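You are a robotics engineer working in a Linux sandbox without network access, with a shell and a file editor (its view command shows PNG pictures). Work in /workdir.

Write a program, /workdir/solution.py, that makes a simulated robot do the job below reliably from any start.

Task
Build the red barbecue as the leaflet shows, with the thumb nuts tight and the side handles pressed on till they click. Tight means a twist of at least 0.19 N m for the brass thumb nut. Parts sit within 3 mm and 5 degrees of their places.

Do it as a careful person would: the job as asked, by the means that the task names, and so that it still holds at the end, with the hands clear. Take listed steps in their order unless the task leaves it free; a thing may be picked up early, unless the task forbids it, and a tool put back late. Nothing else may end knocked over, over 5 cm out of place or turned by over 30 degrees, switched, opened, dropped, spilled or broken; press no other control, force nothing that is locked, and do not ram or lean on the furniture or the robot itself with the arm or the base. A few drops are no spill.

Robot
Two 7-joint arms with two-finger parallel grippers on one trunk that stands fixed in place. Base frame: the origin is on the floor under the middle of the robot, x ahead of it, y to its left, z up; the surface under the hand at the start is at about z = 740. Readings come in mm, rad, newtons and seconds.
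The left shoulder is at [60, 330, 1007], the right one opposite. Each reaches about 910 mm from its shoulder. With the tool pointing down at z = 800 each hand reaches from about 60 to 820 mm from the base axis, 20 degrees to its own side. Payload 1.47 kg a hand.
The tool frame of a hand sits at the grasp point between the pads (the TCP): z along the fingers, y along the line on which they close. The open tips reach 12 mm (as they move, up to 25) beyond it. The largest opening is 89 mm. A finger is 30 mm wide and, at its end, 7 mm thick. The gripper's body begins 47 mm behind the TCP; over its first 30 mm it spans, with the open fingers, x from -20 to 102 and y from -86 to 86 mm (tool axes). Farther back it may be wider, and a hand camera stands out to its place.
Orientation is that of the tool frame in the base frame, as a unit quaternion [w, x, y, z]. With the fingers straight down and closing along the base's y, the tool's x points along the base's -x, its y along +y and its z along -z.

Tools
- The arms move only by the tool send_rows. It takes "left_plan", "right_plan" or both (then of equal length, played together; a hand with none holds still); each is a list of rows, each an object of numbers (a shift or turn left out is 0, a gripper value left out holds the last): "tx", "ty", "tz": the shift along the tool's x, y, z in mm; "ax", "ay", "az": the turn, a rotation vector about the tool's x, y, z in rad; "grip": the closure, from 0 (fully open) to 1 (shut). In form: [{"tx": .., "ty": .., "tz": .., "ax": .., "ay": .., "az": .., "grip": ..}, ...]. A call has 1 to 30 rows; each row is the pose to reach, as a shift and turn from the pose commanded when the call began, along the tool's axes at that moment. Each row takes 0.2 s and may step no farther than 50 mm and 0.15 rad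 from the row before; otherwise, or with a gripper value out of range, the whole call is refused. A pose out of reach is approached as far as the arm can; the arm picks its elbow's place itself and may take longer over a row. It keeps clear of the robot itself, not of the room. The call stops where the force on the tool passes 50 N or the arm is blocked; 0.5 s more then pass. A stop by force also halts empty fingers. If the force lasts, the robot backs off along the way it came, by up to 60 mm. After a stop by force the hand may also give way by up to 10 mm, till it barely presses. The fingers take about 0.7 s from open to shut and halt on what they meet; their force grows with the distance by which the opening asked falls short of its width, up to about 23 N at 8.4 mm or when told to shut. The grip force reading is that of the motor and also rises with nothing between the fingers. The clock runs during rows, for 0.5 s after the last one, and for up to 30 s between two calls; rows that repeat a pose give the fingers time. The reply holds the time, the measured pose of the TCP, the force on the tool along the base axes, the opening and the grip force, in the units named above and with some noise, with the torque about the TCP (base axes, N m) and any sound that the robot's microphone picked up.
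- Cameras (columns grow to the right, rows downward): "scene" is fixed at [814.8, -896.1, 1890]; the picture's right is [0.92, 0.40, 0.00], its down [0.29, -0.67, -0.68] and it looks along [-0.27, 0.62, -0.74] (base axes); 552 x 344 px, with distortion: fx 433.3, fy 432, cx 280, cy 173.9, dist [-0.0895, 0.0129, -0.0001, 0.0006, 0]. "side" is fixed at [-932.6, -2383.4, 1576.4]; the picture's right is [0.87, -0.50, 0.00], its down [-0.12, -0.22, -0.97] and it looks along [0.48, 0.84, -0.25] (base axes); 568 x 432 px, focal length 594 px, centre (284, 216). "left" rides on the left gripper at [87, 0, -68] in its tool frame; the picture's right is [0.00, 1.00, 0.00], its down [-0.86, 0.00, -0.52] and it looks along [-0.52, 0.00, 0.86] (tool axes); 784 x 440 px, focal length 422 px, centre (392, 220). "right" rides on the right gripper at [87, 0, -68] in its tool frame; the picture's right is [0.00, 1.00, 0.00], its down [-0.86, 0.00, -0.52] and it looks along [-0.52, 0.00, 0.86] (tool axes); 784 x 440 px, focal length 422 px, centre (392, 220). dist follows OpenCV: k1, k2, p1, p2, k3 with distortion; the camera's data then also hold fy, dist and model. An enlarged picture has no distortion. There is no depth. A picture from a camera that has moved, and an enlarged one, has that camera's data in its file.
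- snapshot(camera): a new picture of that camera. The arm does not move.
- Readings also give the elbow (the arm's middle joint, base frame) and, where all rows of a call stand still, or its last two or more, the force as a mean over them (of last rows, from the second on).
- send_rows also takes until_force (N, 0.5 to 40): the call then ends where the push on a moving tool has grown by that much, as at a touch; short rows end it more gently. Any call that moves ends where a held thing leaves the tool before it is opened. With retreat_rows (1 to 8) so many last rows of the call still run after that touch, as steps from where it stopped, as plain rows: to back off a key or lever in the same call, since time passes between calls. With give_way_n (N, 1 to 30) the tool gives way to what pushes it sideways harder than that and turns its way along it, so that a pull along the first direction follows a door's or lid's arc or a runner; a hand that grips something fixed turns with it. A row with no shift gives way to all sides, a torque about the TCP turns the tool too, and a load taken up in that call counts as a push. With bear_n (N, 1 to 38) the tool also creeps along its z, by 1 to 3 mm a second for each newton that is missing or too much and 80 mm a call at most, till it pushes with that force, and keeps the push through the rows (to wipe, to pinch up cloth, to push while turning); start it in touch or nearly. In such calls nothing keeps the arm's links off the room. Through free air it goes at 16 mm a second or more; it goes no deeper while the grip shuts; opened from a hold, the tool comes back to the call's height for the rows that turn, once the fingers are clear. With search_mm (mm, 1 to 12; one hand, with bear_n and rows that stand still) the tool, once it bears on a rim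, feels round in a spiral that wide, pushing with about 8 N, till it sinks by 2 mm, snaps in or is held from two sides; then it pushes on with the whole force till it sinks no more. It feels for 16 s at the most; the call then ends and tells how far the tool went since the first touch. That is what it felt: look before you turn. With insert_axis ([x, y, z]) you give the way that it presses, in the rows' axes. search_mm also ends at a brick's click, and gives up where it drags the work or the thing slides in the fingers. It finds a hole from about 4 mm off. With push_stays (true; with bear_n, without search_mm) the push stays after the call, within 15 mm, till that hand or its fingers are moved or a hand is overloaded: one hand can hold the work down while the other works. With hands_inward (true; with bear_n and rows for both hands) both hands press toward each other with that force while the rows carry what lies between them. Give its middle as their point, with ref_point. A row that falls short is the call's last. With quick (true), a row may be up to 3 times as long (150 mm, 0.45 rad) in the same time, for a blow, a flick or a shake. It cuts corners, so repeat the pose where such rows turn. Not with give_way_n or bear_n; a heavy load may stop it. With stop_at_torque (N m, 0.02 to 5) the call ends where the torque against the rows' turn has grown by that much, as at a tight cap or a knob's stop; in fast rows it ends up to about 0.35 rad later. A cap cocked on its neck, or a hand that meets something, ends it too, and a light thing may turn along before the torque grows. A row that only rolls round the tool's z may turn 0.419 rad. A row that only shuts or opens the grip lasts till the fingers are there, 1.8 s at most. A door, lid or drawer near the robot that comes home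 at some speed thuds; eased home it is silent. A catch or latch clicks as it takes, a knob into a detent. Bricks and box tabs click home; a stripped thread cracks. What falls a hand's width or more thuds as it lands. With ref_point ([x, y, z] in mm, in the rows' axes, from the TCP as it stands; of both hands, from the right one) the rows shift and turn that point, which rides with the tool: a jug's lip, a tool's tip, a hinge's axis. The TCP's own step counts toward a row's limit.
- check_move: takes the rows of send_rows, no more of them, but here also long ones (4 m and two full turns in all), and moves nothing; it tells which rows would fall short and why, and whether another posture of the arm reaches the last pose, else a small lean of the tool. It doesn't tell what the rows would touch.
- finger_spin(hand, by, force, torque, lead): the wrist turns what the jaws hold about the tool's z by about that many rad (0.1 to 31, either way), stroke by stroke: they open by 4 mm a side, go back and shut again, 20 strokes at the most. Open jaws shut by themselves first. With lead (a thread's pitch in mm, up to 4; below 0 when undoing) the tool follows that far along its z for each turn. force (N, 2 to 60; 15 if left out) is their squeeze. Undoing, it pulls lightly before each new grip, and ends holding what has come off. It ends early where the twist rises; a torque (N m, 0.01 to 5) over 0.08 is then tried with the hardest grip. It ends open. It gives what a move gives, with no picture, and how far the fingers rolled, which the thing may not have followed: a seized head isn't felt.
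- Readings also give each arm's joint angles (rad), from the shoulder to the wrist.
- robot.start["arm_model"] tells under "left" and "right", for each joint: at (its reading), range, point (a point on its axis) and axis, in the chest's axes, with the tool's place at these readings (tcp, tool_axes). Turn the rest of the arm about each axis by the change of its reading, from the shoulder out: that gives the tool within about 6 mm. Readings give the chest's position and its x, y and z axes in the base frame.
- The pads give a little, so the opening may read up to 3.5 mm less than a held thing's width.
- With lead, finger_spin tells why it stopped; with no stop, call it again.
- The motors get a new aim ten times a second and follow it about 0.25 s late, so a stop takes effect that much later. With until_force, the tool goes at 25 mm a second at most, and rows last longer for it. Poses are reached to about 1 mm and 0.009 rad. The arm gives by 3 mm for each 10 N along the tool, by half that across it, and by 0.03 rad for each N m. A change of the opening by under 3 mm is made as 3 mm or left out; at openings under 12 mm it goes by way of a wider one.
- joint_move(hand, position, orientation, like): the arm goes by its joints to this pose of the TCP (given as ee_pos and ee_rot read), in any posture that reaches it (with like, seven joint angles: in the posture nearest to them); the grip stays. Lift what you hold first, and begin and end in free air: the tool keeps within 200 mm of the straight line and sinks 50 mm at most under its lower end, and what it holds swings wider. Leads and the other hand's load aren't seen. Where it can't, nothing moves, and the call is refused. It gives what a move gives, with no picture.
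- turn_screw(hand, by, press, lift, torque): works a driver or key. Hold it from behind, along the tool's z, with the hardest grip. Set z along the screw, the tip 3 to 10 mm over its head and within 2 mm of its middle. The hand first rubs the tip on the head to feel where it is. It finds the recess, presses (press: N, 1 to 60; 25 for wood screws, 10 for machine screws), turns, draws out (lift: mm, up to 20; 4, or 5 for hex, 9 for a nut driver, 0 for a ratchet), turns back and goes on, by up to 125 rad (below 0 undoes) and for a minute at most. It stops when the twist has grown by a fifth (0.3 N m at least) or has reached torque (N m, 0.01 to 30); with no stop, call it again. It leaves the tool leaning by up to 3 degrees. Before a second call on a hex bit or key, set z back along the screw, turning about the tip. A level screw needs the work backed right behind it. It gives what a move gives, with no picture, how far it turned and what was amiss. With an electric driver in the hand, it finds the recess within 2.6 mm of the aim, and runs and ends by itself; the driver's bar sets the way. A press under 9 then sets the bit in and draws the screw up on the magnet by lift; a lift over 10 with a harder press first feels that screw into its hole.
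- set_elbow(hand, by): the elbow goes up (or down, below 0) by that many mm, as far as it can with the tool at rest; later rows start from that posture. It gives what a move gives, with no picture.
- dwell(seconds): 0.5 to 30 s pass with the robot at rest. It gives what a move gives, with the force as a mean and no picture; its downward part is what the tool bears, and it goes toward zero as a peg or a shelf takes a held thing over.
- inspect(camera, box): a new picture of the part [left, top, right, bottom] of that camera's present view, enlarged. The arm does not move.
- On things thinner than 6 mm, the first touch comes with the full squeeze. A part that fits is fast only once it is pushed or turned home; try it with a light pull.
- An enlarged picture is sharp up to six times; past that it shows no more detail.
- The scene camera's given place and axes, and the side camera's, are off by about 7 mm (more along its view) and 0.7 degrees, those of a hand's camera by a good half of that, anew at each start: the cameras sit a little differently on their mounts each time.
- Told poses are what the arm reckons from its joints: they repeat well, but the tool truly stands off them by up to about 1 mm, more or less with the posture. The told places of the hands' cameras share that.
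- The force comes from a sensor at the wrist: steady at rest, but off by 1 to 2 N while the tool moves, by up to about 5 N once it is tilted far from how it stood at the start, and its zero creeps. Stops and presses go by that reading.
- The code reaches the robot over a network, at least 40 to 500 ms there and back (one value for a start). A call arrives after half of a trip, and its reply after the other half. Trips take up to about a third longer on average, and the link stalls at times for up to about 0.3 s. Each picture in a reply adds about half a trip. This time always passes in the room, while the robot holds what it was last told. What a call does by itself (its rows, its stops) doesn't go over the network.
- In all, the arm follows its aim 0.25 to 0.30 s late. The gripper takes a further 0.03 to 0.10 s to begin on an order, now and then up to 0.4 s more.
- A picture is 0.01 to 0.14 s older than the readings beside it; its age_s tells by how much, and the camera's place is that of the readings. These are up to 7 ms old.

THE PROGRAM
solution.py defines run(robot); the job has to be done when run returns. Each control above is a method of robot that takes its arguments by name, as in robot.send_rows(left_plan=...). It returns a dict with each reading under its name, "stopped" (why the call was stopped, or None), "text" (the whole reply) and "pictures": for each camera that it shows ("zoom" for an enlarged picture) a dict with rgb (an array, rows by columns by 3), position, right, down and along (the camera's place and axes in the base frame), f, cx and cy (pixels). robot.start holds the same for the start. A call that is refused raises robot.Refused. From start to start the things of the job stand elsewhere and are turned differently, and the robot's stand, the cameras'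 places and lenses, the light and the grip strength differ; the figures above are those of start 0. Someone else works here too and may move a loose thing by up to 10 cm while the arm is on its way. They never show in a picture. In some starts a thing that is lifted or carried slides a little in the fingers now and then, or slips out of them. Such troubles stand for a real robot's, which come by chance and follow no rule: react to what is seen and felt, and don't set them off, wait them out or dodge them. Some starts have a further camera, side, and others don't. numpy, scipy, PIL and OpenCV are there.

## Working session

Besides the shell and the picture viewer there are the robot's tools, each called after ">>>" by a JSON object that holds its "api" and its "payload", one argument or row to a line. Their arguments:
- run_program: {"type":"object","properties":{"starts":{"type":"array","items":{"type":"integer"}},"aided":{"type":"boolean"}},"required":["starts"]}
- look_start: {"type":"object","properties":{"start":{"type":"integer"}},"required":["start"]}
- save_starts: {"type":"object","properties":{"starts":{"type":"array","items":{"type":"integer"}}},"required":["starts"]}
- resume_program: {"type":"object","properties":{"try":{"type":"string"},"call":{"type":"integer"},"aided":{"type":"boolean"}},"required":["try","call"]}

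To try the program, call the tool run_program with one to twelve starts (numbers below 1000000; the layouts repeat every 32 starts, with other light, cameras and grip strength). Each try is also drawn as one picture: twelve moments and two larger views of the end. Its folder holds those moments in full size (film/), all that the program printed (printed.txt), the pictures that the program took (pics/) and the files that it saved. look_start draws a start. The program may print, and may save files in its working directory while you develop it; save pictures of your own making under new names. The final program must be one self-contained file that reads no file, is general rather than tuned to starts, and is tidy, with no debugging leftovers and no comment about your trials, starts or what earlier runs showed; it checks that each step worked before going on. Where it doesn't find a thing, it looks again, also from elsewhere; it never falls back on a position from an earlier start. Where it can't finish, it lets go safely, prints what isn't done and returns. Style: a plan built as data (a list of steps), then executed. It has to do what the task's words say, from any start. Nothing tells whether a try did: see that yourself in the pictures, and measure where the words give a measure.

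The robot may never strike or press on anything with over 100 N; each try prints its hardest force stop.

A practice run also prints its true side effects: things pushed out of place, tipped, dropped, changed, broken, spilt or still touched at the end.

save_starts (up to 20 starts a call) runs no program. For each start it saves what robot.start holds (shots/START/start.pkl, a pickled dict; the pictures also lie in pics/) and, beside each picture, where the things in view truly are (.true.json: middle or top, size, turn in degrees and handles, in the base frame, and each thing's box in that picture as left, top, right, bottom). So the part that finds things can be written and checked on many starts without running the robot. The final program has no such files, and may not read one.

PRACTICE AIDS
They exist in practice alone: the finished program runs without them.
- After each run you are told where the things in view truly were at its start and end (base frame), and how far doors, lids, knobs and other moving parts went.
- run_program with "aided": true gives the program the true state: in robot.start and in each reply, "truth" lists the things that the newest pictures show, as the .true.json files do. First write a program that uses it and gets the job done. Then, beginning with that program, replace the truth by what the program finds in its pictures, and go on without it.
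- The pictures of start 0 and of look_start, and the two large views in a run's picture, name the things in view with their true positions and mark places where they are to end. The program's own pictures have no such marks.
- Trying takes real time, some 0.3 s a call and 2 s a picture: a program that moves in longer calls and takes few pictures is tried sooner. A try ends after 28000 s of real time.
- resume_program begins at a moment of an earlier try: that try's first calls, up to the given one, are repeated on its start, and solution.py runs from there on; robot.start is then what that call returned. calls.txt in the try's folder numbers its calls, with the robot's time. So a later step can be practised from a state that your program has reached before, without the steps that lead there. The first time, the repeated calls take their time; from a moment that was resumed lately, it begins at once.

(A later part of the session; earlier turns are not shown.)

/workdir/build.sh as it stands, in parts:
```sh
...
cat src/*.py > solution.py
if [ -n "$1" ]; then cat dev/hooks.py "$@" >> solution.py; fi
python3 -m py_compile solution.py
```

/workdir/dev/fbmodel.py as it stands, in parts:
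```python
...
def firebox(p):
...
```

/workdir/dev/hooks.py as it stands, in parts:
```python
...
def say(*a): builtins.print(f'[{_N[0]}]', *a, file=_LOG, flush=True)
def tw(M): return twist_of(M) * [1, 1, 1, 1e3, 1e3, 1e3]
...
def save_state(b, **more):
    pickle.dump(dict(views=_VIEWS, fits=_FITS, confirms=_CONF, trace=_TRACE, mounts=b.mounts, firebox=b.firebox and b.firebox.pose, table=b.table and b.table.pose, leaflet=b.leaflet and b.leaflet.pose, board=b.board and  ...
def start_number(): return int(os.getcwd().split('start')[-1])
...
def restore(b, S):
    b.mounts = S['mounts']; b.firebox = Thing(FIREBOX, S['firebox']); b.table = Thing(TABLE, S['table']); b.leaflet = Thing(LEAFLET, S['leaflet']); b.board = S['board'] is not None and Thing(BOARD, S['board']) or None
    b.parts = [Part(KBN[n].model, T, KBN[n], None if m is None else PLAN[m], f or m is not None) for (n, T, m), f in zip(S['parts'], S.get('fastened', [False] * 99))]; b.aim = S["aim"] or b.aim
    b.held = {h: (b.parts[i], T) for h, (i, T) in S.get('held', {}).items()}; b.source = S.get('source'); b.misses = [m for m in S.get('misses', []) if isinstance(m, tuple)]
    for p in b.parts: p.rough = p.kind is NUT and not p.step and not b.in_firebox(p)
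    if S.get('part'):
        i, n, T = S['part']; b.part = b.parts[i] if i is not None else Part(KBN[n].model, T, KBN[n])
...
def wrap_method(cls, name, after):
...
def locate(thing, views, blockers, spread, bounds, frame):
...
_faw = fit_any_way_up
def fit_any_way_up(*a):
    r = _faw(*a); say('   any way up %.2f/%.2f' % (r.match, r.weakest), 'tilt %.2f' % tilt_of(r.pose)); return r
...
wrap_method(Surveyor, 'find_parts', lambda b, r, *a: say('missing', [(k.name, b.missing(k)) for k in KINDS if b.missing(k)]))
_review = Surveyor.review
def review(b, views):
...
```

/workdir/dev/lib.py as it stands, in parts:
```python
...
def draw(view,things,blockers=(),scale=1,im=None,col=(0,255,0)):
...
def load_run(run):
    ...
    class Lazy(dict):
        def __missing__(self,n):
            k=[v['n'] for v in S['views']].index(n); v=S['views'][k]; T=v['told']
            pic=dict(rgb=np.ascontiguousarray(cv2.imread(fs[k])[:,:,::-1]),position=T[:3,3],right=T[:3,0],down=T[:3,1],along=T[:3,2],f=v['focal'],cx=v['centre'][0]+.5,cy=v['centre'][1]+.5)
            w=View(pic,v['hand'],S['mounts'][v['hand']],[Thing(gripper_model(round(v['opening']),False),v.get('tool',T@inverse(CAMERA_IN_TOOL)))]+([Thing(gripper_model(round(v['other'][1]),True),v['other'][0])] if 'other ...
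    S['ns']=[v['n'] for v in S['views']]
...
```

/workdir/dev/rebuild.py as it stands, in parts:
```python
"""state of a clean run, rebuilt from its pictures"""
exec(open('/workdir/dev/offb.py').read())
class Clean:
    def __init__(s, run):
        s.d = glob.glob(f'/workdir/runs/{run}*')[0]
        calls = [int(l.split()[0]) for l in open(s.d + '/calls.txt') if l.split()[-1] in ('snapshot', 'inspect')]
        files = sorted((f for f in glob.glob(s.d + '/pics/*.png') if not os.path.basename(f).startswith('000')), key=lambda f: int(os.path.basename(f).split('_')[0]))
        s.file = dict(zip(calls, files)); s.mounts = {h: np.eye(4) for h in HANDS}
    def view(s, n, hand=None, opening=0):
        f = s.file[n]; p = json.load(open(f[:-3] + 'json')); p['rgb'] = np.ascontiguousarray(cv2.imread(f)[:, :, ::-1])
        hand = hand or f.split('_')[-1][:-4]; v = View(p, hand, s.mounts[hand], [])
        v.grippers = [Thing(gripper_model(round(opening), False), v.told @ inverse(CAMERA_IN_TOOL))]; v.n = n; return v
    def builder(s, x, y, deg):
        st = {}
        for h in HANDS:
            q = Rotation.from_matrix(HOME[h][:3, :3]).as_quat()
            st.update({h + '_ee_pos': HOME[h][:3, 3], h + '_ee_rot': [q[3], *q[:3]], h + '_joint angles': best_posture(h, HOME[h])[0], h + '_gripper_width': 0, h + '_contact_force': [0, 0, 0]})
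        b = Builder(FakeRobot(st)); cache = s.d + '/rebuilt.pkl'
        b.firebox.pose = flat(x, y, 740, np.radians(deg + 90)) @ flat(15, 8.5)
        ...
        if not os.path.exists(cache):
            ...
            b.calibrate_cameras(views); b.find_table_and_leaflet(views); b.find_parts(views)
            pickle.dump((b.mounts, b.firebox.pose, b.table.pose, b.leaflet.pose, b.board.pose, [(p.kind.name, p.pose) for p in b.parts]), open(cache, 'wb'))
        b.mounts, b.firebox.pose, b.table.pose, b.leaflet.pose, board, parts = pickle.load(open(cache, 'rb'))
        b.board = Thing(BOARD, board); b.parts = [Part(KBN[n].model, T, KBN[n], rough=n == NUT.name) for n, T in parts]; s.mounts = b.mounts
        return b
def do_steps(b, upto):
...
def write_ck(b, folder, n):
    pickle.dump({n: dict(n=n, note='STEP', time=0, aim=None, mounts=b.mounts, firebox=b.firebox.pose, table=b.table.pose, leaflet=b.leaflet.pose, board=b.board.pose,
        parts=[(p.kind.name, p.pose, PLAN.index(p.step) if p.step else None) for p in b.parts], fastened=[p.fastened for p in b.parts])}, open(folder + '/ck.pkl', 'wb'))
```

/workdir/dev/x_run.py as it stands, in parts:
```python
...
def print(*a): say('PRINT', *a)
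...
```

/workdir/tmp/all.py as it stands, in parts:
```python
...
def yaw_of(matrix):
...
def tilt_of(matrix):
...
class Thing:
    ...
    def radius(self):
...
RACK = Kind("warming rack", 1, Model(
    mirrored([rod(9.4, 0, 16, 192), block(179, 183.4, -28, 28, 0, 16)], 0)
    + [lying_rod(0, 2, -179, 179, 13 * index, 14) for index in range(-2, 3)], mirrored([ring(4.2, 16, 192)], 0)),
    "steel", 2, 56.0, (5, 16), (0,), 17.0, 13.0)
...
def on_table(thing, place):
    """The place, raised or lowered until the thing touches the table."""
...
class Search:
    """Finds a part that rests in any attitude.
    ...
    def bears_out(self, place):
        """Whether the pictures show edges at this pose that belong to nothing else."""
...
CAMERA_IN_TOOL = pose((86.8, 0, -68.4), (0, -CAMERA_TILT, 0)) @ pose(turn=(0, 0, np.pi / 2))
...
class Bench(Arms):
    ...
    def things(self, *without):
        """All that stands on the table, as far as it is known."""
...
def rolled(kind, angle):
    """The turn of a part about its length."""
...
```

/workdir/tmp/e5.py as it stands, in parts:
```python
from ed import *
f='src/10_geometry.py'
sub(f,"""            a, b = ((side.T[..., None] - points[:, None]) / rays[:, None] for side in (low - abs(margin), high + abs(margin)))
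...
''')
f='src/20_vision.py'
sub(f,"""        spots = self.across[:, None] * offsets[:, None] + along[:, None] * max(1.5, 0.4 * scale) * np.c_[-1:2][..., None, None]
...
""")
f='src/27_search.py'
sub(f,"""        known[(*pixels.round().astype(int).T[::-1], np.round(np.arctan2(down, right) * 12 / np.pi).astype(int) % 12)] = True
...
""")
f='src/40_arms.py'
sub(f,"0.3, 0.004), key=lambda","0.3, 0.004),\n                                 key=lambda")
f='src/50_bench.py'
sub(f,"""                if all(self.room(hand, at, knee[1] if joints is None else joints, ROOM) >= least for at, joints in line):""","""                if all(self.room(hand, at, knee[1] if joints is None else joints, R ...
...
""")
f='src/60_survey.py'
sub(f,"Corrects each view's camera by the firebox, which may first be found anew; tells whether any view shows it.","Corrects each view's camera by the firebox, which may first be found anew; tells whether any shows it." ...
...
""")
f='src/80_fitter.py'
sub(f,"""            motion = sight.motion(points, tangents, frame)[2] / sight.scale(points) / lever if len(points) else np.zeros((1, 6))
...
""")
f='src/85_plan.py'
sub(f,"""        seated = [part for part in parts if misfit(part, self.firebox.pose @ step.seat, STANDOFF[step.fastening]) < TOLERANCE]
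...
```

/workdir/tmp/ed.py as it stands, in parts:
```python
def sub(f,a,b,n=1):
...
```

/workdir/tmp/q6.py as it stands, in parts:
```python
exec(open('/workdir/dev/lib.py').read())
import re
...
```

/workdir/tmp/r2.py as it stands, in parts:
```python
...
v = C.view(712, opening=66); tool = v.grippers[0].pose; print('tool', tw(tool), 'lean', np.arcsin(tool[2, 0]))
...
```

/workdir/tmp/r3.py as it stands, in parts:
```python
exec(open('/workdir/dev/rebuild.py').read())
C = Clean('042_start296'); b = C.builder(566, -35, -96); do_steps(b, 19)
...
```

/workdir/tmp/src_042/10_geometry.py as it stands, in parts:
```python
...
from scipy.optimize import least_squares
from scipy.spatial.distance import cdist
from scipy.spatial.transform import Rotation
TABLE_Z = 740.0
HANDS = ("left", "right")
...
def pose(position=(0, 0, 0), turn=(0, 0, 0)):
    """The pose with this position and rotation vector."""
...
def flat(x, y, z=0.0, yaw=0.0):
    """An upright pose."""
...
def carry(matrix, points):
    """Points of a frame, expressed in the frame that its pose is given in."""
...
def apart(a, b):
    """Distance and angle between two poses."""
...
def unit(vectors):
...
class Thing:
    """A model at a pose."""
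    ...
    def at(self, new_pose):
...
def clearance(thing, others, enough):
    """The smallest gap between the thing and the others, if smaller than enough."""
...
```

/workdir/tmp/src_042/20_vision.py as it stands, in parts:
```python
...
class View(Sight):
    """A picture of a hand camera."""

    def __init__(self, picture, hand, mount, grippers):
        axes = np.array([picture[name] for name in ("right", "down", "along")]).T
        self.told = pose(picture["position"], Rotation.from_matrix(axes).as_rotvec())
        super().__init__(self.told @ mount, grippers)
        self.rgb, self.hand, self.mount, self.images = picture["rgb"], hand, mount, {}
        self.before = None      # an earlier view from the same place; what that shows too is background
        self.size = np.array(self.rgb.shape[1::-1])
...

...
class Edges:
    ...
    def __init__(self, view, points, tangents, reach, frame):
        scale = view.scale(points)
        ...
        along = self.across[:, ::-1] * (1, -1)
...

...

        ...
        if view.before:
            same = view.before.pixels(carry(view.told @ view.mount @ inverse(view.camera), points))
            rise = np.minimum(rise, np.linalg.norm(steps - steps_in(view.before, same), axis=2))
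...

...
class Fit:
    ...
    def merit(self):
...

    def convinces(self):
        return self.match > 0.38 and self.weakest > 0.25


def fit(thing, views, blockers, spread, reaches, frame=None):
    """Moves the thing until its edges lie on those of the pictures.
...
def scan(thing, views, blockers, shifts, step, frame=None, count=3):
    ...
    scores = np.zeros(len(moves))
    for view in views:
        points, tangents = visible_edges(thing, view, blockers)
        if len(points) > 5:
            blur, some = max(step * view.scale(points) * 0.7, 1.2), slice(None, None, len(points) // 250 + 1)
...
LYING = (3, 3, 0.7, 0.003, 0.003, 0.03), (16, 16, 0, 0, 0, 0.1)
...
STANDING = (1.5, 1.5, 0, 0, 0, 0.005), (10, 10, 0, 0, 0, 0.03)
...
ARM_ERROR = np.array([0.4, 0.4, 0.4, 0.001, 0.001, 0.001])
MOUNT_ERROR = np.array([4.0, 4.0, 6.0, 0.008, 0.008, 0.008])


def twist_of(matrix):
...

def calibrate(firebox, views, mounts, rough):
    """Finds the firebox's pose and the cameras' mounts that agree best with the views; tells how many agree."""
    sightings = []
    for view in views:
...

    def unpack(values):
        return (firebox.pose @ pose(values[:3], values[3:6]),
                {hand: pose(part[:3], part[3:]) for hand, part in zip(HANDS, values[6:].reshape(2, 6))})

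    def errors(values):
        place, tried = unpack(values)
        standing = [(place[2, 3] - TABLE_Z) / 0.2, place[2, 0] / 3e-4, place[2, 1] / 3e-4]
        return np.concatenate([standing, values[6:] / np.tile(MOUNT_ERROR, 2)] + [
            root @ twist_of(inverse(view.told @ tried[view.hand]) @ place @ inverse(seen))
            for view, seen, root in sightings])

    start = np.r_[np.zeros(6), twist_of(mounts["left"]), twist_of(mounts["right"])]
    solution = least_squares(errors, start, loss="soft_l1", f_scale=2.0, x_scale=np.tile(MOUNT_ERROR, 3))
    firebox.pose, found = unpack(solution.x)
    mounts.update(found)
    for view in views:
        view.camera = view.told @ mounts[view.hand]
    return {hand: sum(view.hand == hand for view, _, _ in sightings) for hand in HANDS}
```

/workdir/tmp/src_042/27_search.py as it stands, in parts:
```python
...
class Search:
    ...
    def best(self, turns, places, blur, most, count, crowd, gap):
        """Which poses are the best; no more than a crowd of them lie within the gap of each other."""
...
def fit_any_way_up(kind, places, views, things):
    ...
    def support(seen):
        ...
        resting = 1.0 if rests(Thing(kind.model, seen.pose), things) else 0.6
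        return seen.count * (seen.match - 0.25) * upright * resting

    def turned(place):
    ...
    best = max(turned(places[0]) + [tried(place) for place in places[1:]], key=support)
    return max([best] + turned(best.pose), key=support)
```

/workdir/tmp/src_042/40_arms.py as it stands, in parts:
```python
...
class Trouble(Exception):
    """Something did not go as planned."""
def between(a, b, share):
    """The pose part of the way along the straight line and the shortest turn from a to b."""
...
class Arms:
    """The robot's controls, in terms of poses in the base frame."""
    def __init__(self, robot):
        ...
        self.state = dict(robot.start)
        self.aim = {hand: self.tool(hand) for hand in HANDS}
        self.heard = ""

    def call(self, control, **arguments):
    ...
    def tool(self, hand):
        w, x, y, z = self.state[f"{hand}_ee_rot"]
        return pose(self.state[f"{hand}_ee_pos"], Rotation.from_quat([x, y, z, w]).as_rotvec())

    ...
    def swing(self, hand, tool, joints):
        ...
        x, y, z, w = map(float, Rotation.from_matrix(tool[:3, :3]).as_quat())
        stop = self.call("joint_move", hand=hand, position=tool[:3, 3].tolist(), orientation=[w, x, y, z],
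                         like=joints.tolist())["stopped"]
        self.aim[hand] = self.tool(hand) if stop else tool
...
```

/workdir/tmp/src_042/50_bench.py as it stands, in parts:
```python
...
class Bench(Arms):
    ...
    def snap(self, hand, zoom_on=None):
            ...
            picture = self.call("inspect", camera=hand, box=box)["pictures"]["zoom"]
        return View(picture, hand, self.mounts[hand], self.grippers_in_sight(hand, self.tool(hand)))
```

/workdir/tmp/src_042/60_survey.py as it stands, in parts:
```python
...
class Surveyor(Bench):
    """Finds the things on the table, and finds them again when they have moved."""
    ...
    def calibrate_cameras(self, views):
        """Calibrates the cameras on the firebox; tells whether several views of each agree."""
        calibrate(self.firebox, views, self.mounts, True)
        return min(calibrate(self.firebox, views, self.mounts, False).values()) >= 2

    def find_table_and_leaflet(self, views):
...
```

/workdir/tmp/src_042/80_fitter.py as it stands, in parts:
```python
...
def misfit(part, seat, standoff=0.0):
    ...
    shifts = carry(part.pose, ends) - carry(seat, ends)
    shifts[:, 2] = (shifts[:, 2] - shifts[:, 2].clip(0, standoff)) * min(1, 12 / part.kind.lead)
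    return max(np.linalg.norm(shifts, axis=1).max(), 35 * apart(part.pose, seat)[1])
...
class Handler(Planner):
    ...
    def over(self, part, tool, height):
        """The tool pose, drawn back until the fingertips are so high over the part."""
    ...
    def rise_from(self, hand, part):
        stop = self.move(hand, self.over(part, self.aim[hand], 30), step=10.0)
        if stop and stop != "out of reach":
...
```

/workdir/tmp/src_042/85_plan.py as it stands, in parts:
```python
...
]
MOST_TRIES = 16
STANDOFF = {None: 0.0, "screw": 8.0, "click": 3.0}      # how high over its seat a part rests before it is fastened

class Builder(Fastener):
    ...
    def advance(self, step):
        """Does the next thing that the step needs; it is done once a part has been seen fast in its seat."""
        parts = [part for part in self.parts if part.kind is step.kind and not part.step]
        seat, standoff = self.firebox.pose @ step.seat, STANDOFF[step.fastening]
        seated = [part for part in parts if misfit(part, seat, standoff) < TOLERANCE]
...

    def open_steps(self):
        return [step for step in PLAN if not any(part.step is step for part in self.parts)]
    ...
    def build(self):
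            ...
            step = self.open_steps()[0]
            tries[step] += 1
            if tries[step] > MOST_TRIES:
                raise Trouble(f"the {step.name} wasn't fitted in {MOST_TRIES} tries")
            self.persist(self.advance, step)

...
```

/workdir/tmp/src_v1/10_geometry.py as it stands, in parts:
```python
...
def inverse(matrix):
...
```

```bash
cd /workdir/tmp
cat > e1.py <<'E'
from ed import *
f = 'src/20_vision.py'
sub(f, '''    def __init__(self, picture, hand, mount, grippers):
        axes = np.array([picture[name] for name in ("right", "down", "along")]).T
        self.told = pose(picture["position"], Rotation.from_matrix(axes).as_rotvec())
        super().__init__(self.told @ mount, grippers)
        self.rgb, self.hand, self.mount, self.images = picture["rgb"], hand, mount, {}
''', '''    def __init__(self, picture, hand, stand, mount, grippers):
        axes = np.array([picture[name] for name in ("right", "down", "along")]).T
        self.told = pose(picture["position"], Rotation.from_matrix(axes).as_rotvec())
        self.reckoned = stand @ self.told @ mount
        super().__init__(self.reckoned, grippers)
        self.rgb, self.hand, self.images = picture["rgb"], hand, {}
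''')
sub(f, 'carry(view.told @ view.mount @ inverse(view.camera), points)', 'carry(view.reckoned @ inverse(view.camera), points)')
sub(f, '''MOUNT_ERROR = np.array([4.0, 4.0, 6.0, 0.008, 0.008, 0.008])
''', '''MOUNT_ERROR = np.array([4.0, 4.0, 6.0, 0.008, 0.008, 0.008])
STAND_ERROR = np.array([1.5, 1.5])
''')
sub(f, '''def calibrate(firebox, views, mounts, rough):
    """Finds the firebox's pose and the cameras' mounts that agree best with the views; tells how many agree."""
''', '''def calibrate(firebox, views, stands, mounts, rough):
    """Finds the firebox's pose, and how the arms and their cameras sit off their told places, from the views.

    Tells how many views of each hand agree with that.
    """
''')
between(f, '    def unpack(values):', '    return {hand: sum(view.hand', '''    def unpack(values):
        hands = dict(zip(HANDS, values[6:].reshape(2, 8)))
        return (firebox.pose @ pose(values[:3], values[3:6]), {hand: flat(*hands[hand][:2]) for hand in HANDS},
                {hand: pose(hands[hand][2:5], hands[hand][5:]) for hand in HANDS})

    def errors(values):
        place, stand, mount = unpack(values)
        standing = [(place[2, 3] - TABLE_Z) / 0.2, place[2, 0] / 3e-4, place[2, 1] / 3e-4]
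        return np.concatenate([standing, values[6:] / usual] + [
            root @ twist_of(inverse(stand[view.hand] @ view.told @ mount[view.hand]) @ place @ inverse(seen))
            for view, seen, root in sightings])

    usual = np.tile(np.r_[STAND_ERROR, MOUNT_ERROR], 2)
    start = np.concatenate([np.zeros(6)] + [np.r_[stands[hand][:2, 3], twist_of(mounts[hand])] for hand in HANDS])
    solution = least_squares(errors, start, loss="soft_l1", f_scale=2.0, x_scale=np.r_[MOUNT_ERROR, usual])
    firebox.pose, stand, mount = unpack(solution.x)
    for view in views:
        view.camera = view.reckoned = stand[view.hand] @ view.told @ mount[view.hand]
        view.grippers[0].pose = stand[view.hand] @ inverse(stands[view.hand]) @ view.grippers[0].pose
    stands.update(stand)
    mounts.update(mount)
''')
f = 'src/40_arms.py'
sub(f, '''        self.aim = {hand: self.tool(hand) for hand in HANDS}
''', '''        self.stands = {hand: np.eye(4) for hand in HANDS}       # how each arm is shifted from its told place
        self.aim = {hand: self.tool(hand) for hand in HANDS}
''')
sub(f, 'return pose(self.state[f"{hand}_ee_pos"], Rotation', 'return self.stands[hand] @ pose(self.state[f"{hand}_ee_pos"], Rotation')
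sub(f, '''        stop = self.call("joint_move", hand=hand, position=tool[:3, 3].tolist(), orientation=[w, x, y, z],
''', '''        position = (tool - self.stands[hand])[:3, 3]
        stop = self.call("joint_move", hand=hand, position=position.tolist(), orientation=[w, x, y, z],
''')
sub('src/50_bench.py', 'return View(picture, hand, self.mounts[hand], self', 'return View(picture, hand, self.stands[hand], self.mounts[hand], self')
f = 'src/60_survey.py'
sub(f, '''        calibrate(self.firebox, views, self.mounts, True)
        return min(calibrate(self.firebox, views, self.mounts, False).values()) >= 2
''', '''        told = {hand: inverse(self.stands[hand]) @ self.aim[hand] for hand in HANDS}
        calibrate(self.firebox, views, self.stands, self.mounts, True)
        agreeing = calibrate(self.firebox, views, self.stands, self.mounts, False)
        self.aim = {hand: self.stands[hand] @ told[hand] for hand in HANDS}
        return min(agreeing.values()) >= 2
''')
sub(f, '''        for view in views:
            standing = locate(whole, [view], blockers, *STANDING, whole.pose)
''', '''        findings = [locate(whole, [view], blockers, *STANDING, whole.pose) for view in views]
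        surest = whole.at(max(findings, key=Fit.evidence).pose)
        for view, standing in zip(views, findings):
            if apart(standing.pose, surest.pose)[0] > 5:
                agreeing = fit(surest, [view], blockers, STANDING[0], (2.5, 1.5, 0.8, 0.4))
                standing = agreeing if agreeing.merit() > standing.merit() - 0.15 else standing
''')
sub('src/20_vision.py', '''    def convinces(self):''', '''    def evidence(self):
        """How many more edge points the pictures bear out than would be by chance."""
        return self.count * (self.match - 0.25)

    def convinces(self):''')
f = 'src/27_search.py'
sub(f, 'return seen.count * (seen.match - 0.25) * upright * resting', 'return seen.evidence() * upright * resting')
sub(f, '''    return max([best] + turned(best.pose), key=support)
''', '''    best = max([best] + turned(best.pose), key=support)
    thing = Thing(kind.model, best.pose)
    if clearance(thing, things, 4) < 4:
        return best
    lying = locate(thing.at(toppled(thing)), views, things, *LYING, pose(thing.middle()))
    return lying if lying.merit() > best.merit() - 0.1 else best
''')
sub(f, '''def fit_any_way_up(''', '''def toppled(thing):
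    """The pose that the thing falls into on the bare table."""
    middle = thing.model.middle
    faces = ConvexHull(thing.model.corners - middle).equations
    down = normal = -thing.pose[2, :3]
    for _ in range(20):
        normal = faces[np.argmin(faces[:, :3] @ normal / faces[:, 3]), :3]
    turn = unit(np.cross(normal, down)) * np.arccos(min(normal @ down, 1))
    return on_table(thing, thing.pose @ pose(middle, turn) @ pose(-middle))


def fit_any_way_up(''')
sub('src/10_geometry.py', 'from scipy.spatial.distance', 'from scipy.spatial import ConvexHull\nfrom scipy.spatial.distance')
f = 'src/80_fitter.py'
sub(f, '''    shifts[:, 2] = (shifts''', '''    shifts[:, :2] = (shifts[:, :2] + shifts[:, :2].mean(0)) / 2
    shifts[:, 2] = (shifts''')
sub(f, 'self.over(part, self.aim[hand], 30), step=10.0)', 'self.over(part, self.aim[hand], 30), step=5.0, until_force=25)')
f = 'src/85_plan.py'
sub(f, '''        parts = [part for part in self.parts if part.kind is step.kind and not part.step]
        seat, standoff''', '''        parts = self.parts_for(step)
        seat, standoff''')
sub(f, '''    def open_steps(self):''', '''    def parts_for(self, step):
        return [part for part in self.parts if part.kind is step.kind and not part.step]

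    def open_steps(self):''')
sub(f, '''            tries[step] += 1
            if tries[step] > MOST_TRIES:
                raise Trouble(f"the {step.name} wasn't fitted in {MOST_TRIES} tries")
''', '''            tries[step] += 1 if self.parts_for(step) else SEARCH_TRIES
            if tries[step] > MOST_TRIES:
                raise Trouble(f"the {step.name} wasn't fitted in many tries")
''')
sub(f, 'MOST_TRIES = 16\n', 'MOST_TRIES = 18\nSEARCH_TRIES = 4        # what a try counts for that has to search the whole table for the part\n')
# dev tools
sub('dev/lib.py', "w=View(pic,v['hand'],S['mounts'][v['hand']],", "w=View(pic,v['hand'],v.get('stand',np.eye(4)) if 'stands' not in S else S['stands'][v['hand']],S['mounts'][v['hand']],")
sub('dev/rebuild.py', "v = View(p, hand, s.mounts[hand], [])", "v = View(p, hand, s.stands[hand], s.mounts[hand], [])")
sub('dev/rebuild.py', "s.mounts = {h: np.eye(4) for h in HANDS}", "s.mounts = {h: np.eye(4) for h in HANDS}; s.stands = dict(s.mounts)")
sub('dev/rebuild.py', "v.told @ inverse(CAMERA_IN_TOOL))]", "s.stands[hand] @ v.told @ inverse(CAMERA_IN_TOOL))]")
sub('dev/rebuild.py', "'/rebuilt.pkl'", "'/rebuilt2.pkl'")
sub('dev/rebuild.py', "pickle.dump((b.mounts,", "pickle.dump((b.stands, b.mounts,")
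sub('dev/rebuild.py', "        b.mounts, b.firebox.pose, b.table.pose, b.leaflet.pose, board", "        b.stands, b.mounts, b.firebox.pose, b.table.pose, b.leaflet.pose, board")
sub('dev/rebuild.py', "s.mounts = b.mounts", "s.mounts = b.mounts; s.stands = b.stands")
sub('dev/rebuild.py', "aim=None, mounts=b.mounts,", "aim=None, stands=b.stands, mounts=b.mounts,")
sub('dev/hooks.py', "mounts=b.mounts,", "mounts=b.mounts, stands=b.stands,", 0)
sub('dev/hooks.py', "    b.mounts = S['mounts'];", "    b.stands = S.get('stands', b.stands); b.aim = {h: b.tool(h) for h in HANDS}; b.mounts = S['mounts'];")
sub('dev/offb.py', "    b.mounts = S['mounts'];", "    b.stands = S.get('stands', b.stands); b.aim = {h: b.tool(h) for h in HANDS}; b.mounts = S['mounts'];")
sub('dev/hooks.py', "_review = Surveyor.review", "wrap_method(Surveyor, 'calibrate_cameras', lambda b, r, *a: say('CAL', r, [(b.stands[h][:2, 3].round(1), tw(b.mounts[h]).round(1)) for h in HANDS]))\n_review = Surveyor.review")
E
python3 e1.py; cd ..; ./build.sh dev/x_run.py; grep -n "View(" dev/*.py tmp/q6.py tmp/simp.py | cut -c1-160; time python3 tmp/r3.py; time python3 tmp/r6.py
```

```text
dev/lib.py:13:    return [View(p,p['hand'],p['reading'][p['hand']+'_gripper_width'] if 'reading' in p else 88,np.eye(4) if mounts is None else mounts[p['hand']]
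dev/lib.py:31:            w=View(pic,v['hand'],v.get('stand',np.eye(4)) if 'stands' not in S else S['stands'][v['hand']],S['mounts'][v['hand']],[Thing(gripper_m
dev/rebuild.py:11:        hand = hand or f.split('_')[-1][:-4]; v = View(p, hand, s.stands[hand], s.mounts[hand], [])
[(761, 'left'), (763, 'left'), (769, 'left'), (771, 'left'), (773, 'left'), (775, 'zoom'), (799, 'zoom'), (801, 'zoom'), (803, 'zoom'), (807, 'left'), (815, 'left'), (817, 'left'), (819, 'left'), (821, 'right'), (823, 'right'), (825, 'zoom'), (828, 'zoom'), (852, 'zoom'), (860, 'zoom'), (862, 'zoom'), (866, 'left'), (874, 'left'), (876, 'left'), (878, 'left'), (880, 'right'), (882, 'right'), (884, 'zoom'), (907, 'zoom'), (909, 'zoom'), (934, 'zoom'), (958, 'zoom'), (960, 'zoom'), (962, 'zoom'), (965, 'zoom'), (969, 'right'), (977, 'left'), (980, 'left'), (982, 'left'), (985, 'right'), (987, 'zoom'), (989, 'zoom')]
[ 294.34   -6.34  755.55 2213.77 2214.79   13.17] 0.5927346767740265 0.5807395756574492 True
tool [  316.29    39.26   899.39 -2141.19 -2140.52   131.56] lean 0.017163645809169237 roll -0.1399362242206718
hover 0.5385578952073415 0.5156996780808824 [ 293.8    -2.99  758.24 2213.46 2216.2     8.73]
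[ 275.06   -8.16  755.7  2195.05 2236.3     9.58] 0.5884855004928252 0.5758968649686191 True
tool [  314.7     23.04   902.59  2101.36 -2061.62  -256.46] lean 0.0070930107896719635 roll 0.2547549171821941
hover 0.5663144879779636 0.5519557665232694 [  275.08   -14.96   761.49 -2205.57 -2235.41    -8.57]
tool [ 326.72  -15.31  883.96 1820.2  1809.51 -669.63] lean -0.7031954985263074
hover 0.6705450990239894 0.5480339634910782 [ 326.2   -19.12  739.77   -0.98   -1.95 1559.65]
[721] near 0.59/0.54 n301 [ 0.37 -1.35 -2.55]  loc 0.59/0.54 n301 [ 0.37 -1.35 -2.55]
[723] near 0.68/0.63 n724 [ 0.52 -0.44 -2.8 ]  loc 0.68/0.63 n724 [ 0.52 -0.44 -2.8 ]
[721, 723] near 0.64/0.65 n1034 [ 0.44 -0.62 -2.45]  loc 0.64/0.65 n1034 [ 0.44 -0.62 -2.45]
[727] near 0.48/0.33 n267 [-0.11 -1.74  0.39]  loc 0.53/0.44 n271 [-1.87 -1.38 -9.22]
[728] near 0.68/0.62 n747 [ 0.59 -0.42 -2.79]  loc 0.68/0.62 n747 [ 0.59 -0.42 -2.79]
[727, 728] near 0.61/0.56 n1025 [ 0.5  -0.58 -2.79]  loc 0.61/0.56 n1025 [ 0.5  -0.58 -2.79]
[733] near 0.53/0.37 n268 [-0.25 -1.69 -3.17]  loc 0.53/0.37 n268 [-0.25 -1.69 -3.17]
[734] near 0.67/0.61 n746 [ 0.56 -0.47 -2.69]  loc 0.67/0.61 n746 [ 0.56 -0.47 -2.69]
[733, 734] near 0.62/0.56 n1012 [ 0.46 -0.53 -2.9 ]  loc 0.62/0.56 n1012 [ 0.46 -0.53 -2.9 ]
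[739] near 0.55/0.48 n258 [ 0.1  -1.58 -2.8 ]  loc 0.55/0.48 n258 [ 0.1  -1.58 -2.8 ]
[740] near 0.67/0.62 n752 [ 0.64 -0.48 -2.24]  loc 0.67/0.62 n752 [ 0.64 -0.48 -2.24]
[739, 740] near 0.62/0.57 n1009 [ 0.4  -0.63 -2.17]  loc 0.62/0.57 n1009 [ 0.4  -0.63 -2.17]
[745] near 0.54/0.50 n283 [ 0.58 -1.58  1.33]  loc 0.54/0.50 n283 [ 0.58 -1.58  1.33]
[746] near 0.67/0.60 n685 [ 0.52 -0.51 -2.55]  loc 0.67/0.60 n685 [ 0.52 -0.51 -2.55]
[745, 746] near 0.61/0.57 n965 [ 0.47 -0.64 -1.91]  loc 0.61/0.57 n965 [ 0.47 -0.64 -1.91]
real	0m53.054s
user	0m53.991s
sys	0m0.705s

real	0m8.593s
user	0m8.196s
sys	0m0.592s
```

```bash
cd /workdir; cat > tmp/r7.py <<'E'
exec(open('/workdir/dev/rebuild.py').read())
C = Clean('042_start296'); b = C.builder(566, -35, -96); do_steps(b, 19)
rack = [p for p in b.parts if p.kind is RACK][0]; ims = []; things = b.things(rack)
print({h: (b.stands[h][:2, 3], tw(b.mounts[h])) for h in HANDS})
start = flat(294, -6, 740, np.pi / 2)
for n in (799, 801, 803, 807, 852, 860, 862, 866):
    for h in HANDS:
        v = C.view(n, h)
        for name, T in (('up', start), ('down', start @ rolled(RACK, np.pi))):
            T = pose((-19 * (n > 850), 0, 0)) @ T
            r = locate(rack.at(T), [v], things, *LYING, pose(T[:3, 3]))
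            print(n, h, name, v.camera[:3, 3].round(), '%.2f %.2f' % (r.match, r.weakest), r.count, rack.at(r.pose).middle().round(1), round(yaw_of(r.pose), 3))
            if h == 'left' and name == 'up': ims.append(draw(v, [rack.at(r.pose)]))
cv2.imwrite('/workdir/tmp/a.png', np.vstack([np.hstack([cv2.resize(i, (784, 440)) for i in ims[i:i+2]]) for i in range(0, 4, 2)])[:, :, ::-1])
E
python3 tmp/r7.py
```

```text
{'left': (array([-0.14, -0.83]), array([ 1.94,  6.14,  5.4 , -3.9 , -7.91,  3.78])), 'right': (array([0.14, 0.83]), array([-1.22,  0.8 , -5.4 ,  2.24, -2.54,  2.08]))}
799 left up [ 313.    3. 1174.] 0.83 0.76 1437 [295.   -6.3 747.6] 1.571
799 left down [ 313.    3. 1174.] 0.78 0.72 1417 [294.5  -6.3 748.3] 1.571
799 right up [ 321.    4. 1184.] 0.80 0.65 1437 [303.8 -12.4 750.3] 1.573
799 right down [ 321.    4. 1184.] 0.69 0.65 1415 [303.4  -6.6 751.5] 1.573
801 left up [   9.    3. 1028.] 0.78 0.74 1435 [295.7  -6.6 747.3] 1.572
801 left down [   9.    3. 1028.] 0.73 0.63 1415 [294.5  -6.6 747.6] 1.573
801 right up [  -3.    2. 1028.] 0.65 0.60 1435 [295.   -6.1 746.3] 1.577
801 right down [  -3.    2. 1028.] 0.74 0.57 1418 [293.9  -6.  746.7] 1.578
803 left up [ 540.   -1. 1109.] 0.66 0.66 1447 [281.5  -7.6 745.8] 1.566
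803 left down [ 540.   -1. 1109.] 0.57 0.55 1426 [286.9  -7.3 746.8] 1.565
803 right up [ 551.    4. 1113.] 0.68 0.67 1449 [294.9  -5.3 747.8] 1.569
803 right down [ 551.    4. 1113.] 0.64 0.57 1426 [286.9  -5.3 748.5] 1.568
807 left up [328. 117. 967.] 0.56 0.56 880 [295.8  -6.  747.6] 1.57
807 left down [328. 117. 967.] 0.50 0.50 900 [294.1  -6.2 750.8] 1.57
807 right up [326. 129. 974.] 0.51 0.50 973 [294.4  -6.1 749.9] 1.574
807 right down [326. 129. 974.] 0.47 0.47 1024 [292.6  -6.  749.7] 1.565
852 left up [ 291.    1. 1158.] 0.83 0.79 1438 [275.5  -8.2 747.6] 1.589
852 left down [ 291.    1. 1158.] 0.78 0.74 1418 [275.1  -8.2 748.5] 1.589
852 right up [ 299.    2. 1168.] 0.80 0.64 1437 [284.3  -8.1 750.7] 1.591
852 right down [ 299.    2. 1168.] 0.69 0.65 1417 [283.9  -8.6 752.1] 1.591
860 left up [ -10.   -3. 1013.] 0.71 0.70 1431 [276.3  -8.  747.1] 1.59
860 left down [ -10.   -3. 1013.] 0.68 0.63 1416 [275.6  -8.2 747.5] 1.592
860 right up [ -22.   -5. 1014.] 0.71 0.70 1432 [262.9  -8.4 746.2] 1.595
860 right down [ -22.   -5. 1014.] 0.71 0.56 1415 [275.   -8.  746.9] 1.594
862 left up [ 517.   -3. 1092.] 0.66 0.65 1448 [262.2  -9.5 746. ] 1.585
862 left down [ 517.   -3. 1092.] 0.58 0.52 1425 [267.4  -9.3 746.7] 1.582
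862 right up [ 529.    2. 1096.] 0.67 0.67 1447 [275.3  -7.2 747.8] 1.588
862 right down [ 529.    2. 1096.] 0.63 0.56 1423 [267.3  -7.4 748.7] 1.587
866 left up [331. -55. 968.] 0.62 0.62 903 [276.4  -6.  746.8] 1.587
866 left down [331. -55. 968.] 0.54 0.54 926 [274.6  -6.1 752.2] 1.579
866 right up [336. -63. 974.] 0.62 0.62 1000 [279.7  -4.1 750.2] 1.59
866 right down [336. -63. 974.] 0.48 0.48 1033 [276.2  -6.3 751.2] 1.574
```

View /workdir/tmp/a.png

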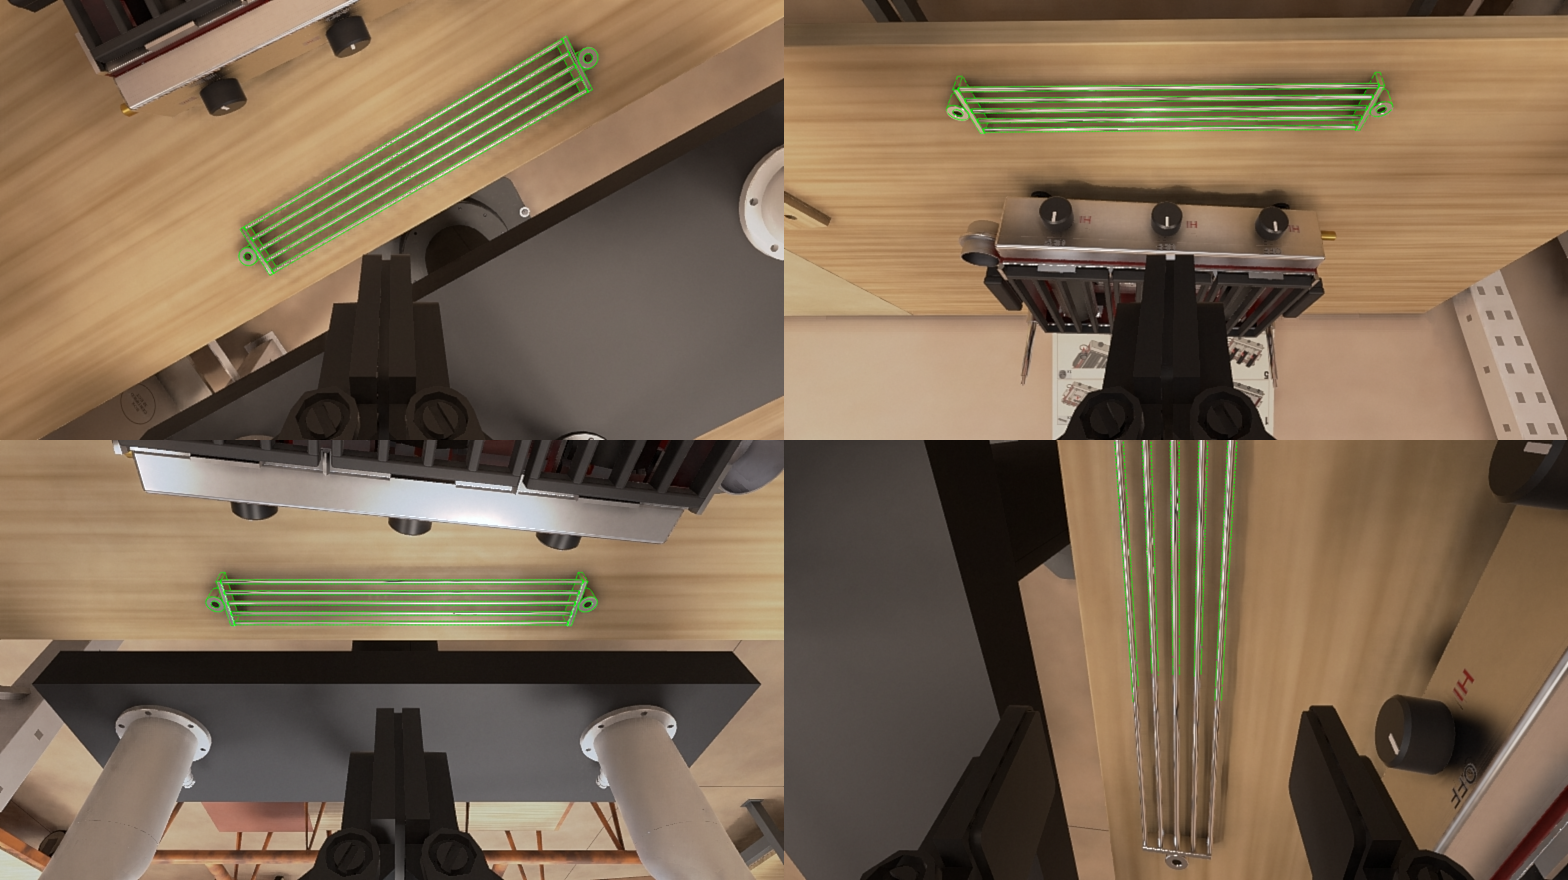

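```bash
cd /workdir; cat > tmp/r8.py <<'E'
exec(open('/workdir/dev/rebuild.py').read())
C = Clean('042_start296'); b = C.builder(566, -35, -96); do_steps(b, 19)
rack = [p for p in b.parts if p.kind is RACK][0]; things = b.things(rack)
_t = toppled
def toppled(t): print('   free', t.middle().round(1), 'tilt %.2f' % tilt_of(t.pose)); return _t(t)
for ns, x in (((799, 801, 803), 295), ((852, 860, 862), 294)):
  for start in (flat(x, -6, 740, np.pi / 2), flat(x + 6, -3, 743, np.pi / 2) @ rolled(RACK, 0.14)):
    views = [C.view(n, h) for n, h in zip(ns, ('left', 'left', 'right'))]; rack.pose = start; centre = rack.middle()
    search = Search(RACK, views, [b.table, *things], centre[2])
    places = search.places(centre, np.full(3, 25 + rack.radius() / 3), 3)
    print([(rack.at(p).middle().round(), round(tilt_of(p), 2)) for p in places])
    seen = fit_any_way_up(RACK, places + [rack.pose], views, things); print(rack.at(seen.pose).middle(), 'tilt %.2f' % tilt_of(seen.pose), seen.match, seen.weakest, search.bears_out(seen.pose))
E
python3 tmp/r8.py
```

```text
[(array([276.,  -8., 762.]), np.float64(2.58)), (array([331., -47., 819.]), np.float64(2.65)), (array([303., -87., 804.]), np.float64(2.93))]
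   free [295.   -6.  747.9] tilt 0.01
[294.99  -5.99 747.93] tilt 0.00 0.7503529928435564 0.685575430865749 True
[(array([296., -11., 760.]), np.float64(2.82)), (array([332., -45., 820.]), np.float64(2.85)), (array([281., -78., 831.]), np.float64(1.37))]
   free [295.   -6.  747.9] tilt 0.01
[294.99  -6.   747.93] tilt 0.00 0.7505137902259529 0.685972324525907 True
[(array([277.,  -7., 759.]), np.float64(2.85)), (array([299.,  59., 811.]), np.float64(2.25)), (array([285., -92., 807.]), np.float64(2.8))]
   free [288.4  -7.6 747.6] tilt 0.01
[288.42  -7.65 747.67] tilt 0.00 0.6345947569968253 0.5620434819151477 True
[(array([277., -10., 757.]), np.float64(2.81)), (array([315.,  27., 821.]), np.float64(2.22)), (array([301., -45., 824.]), np.float64(2.91))]
   free [301.3  -7.4 747.4] tilt 0.02
[288.42  -7.64 747.67] tilt 0.00 0.6347693927042415 0.5614607364618617 True
```

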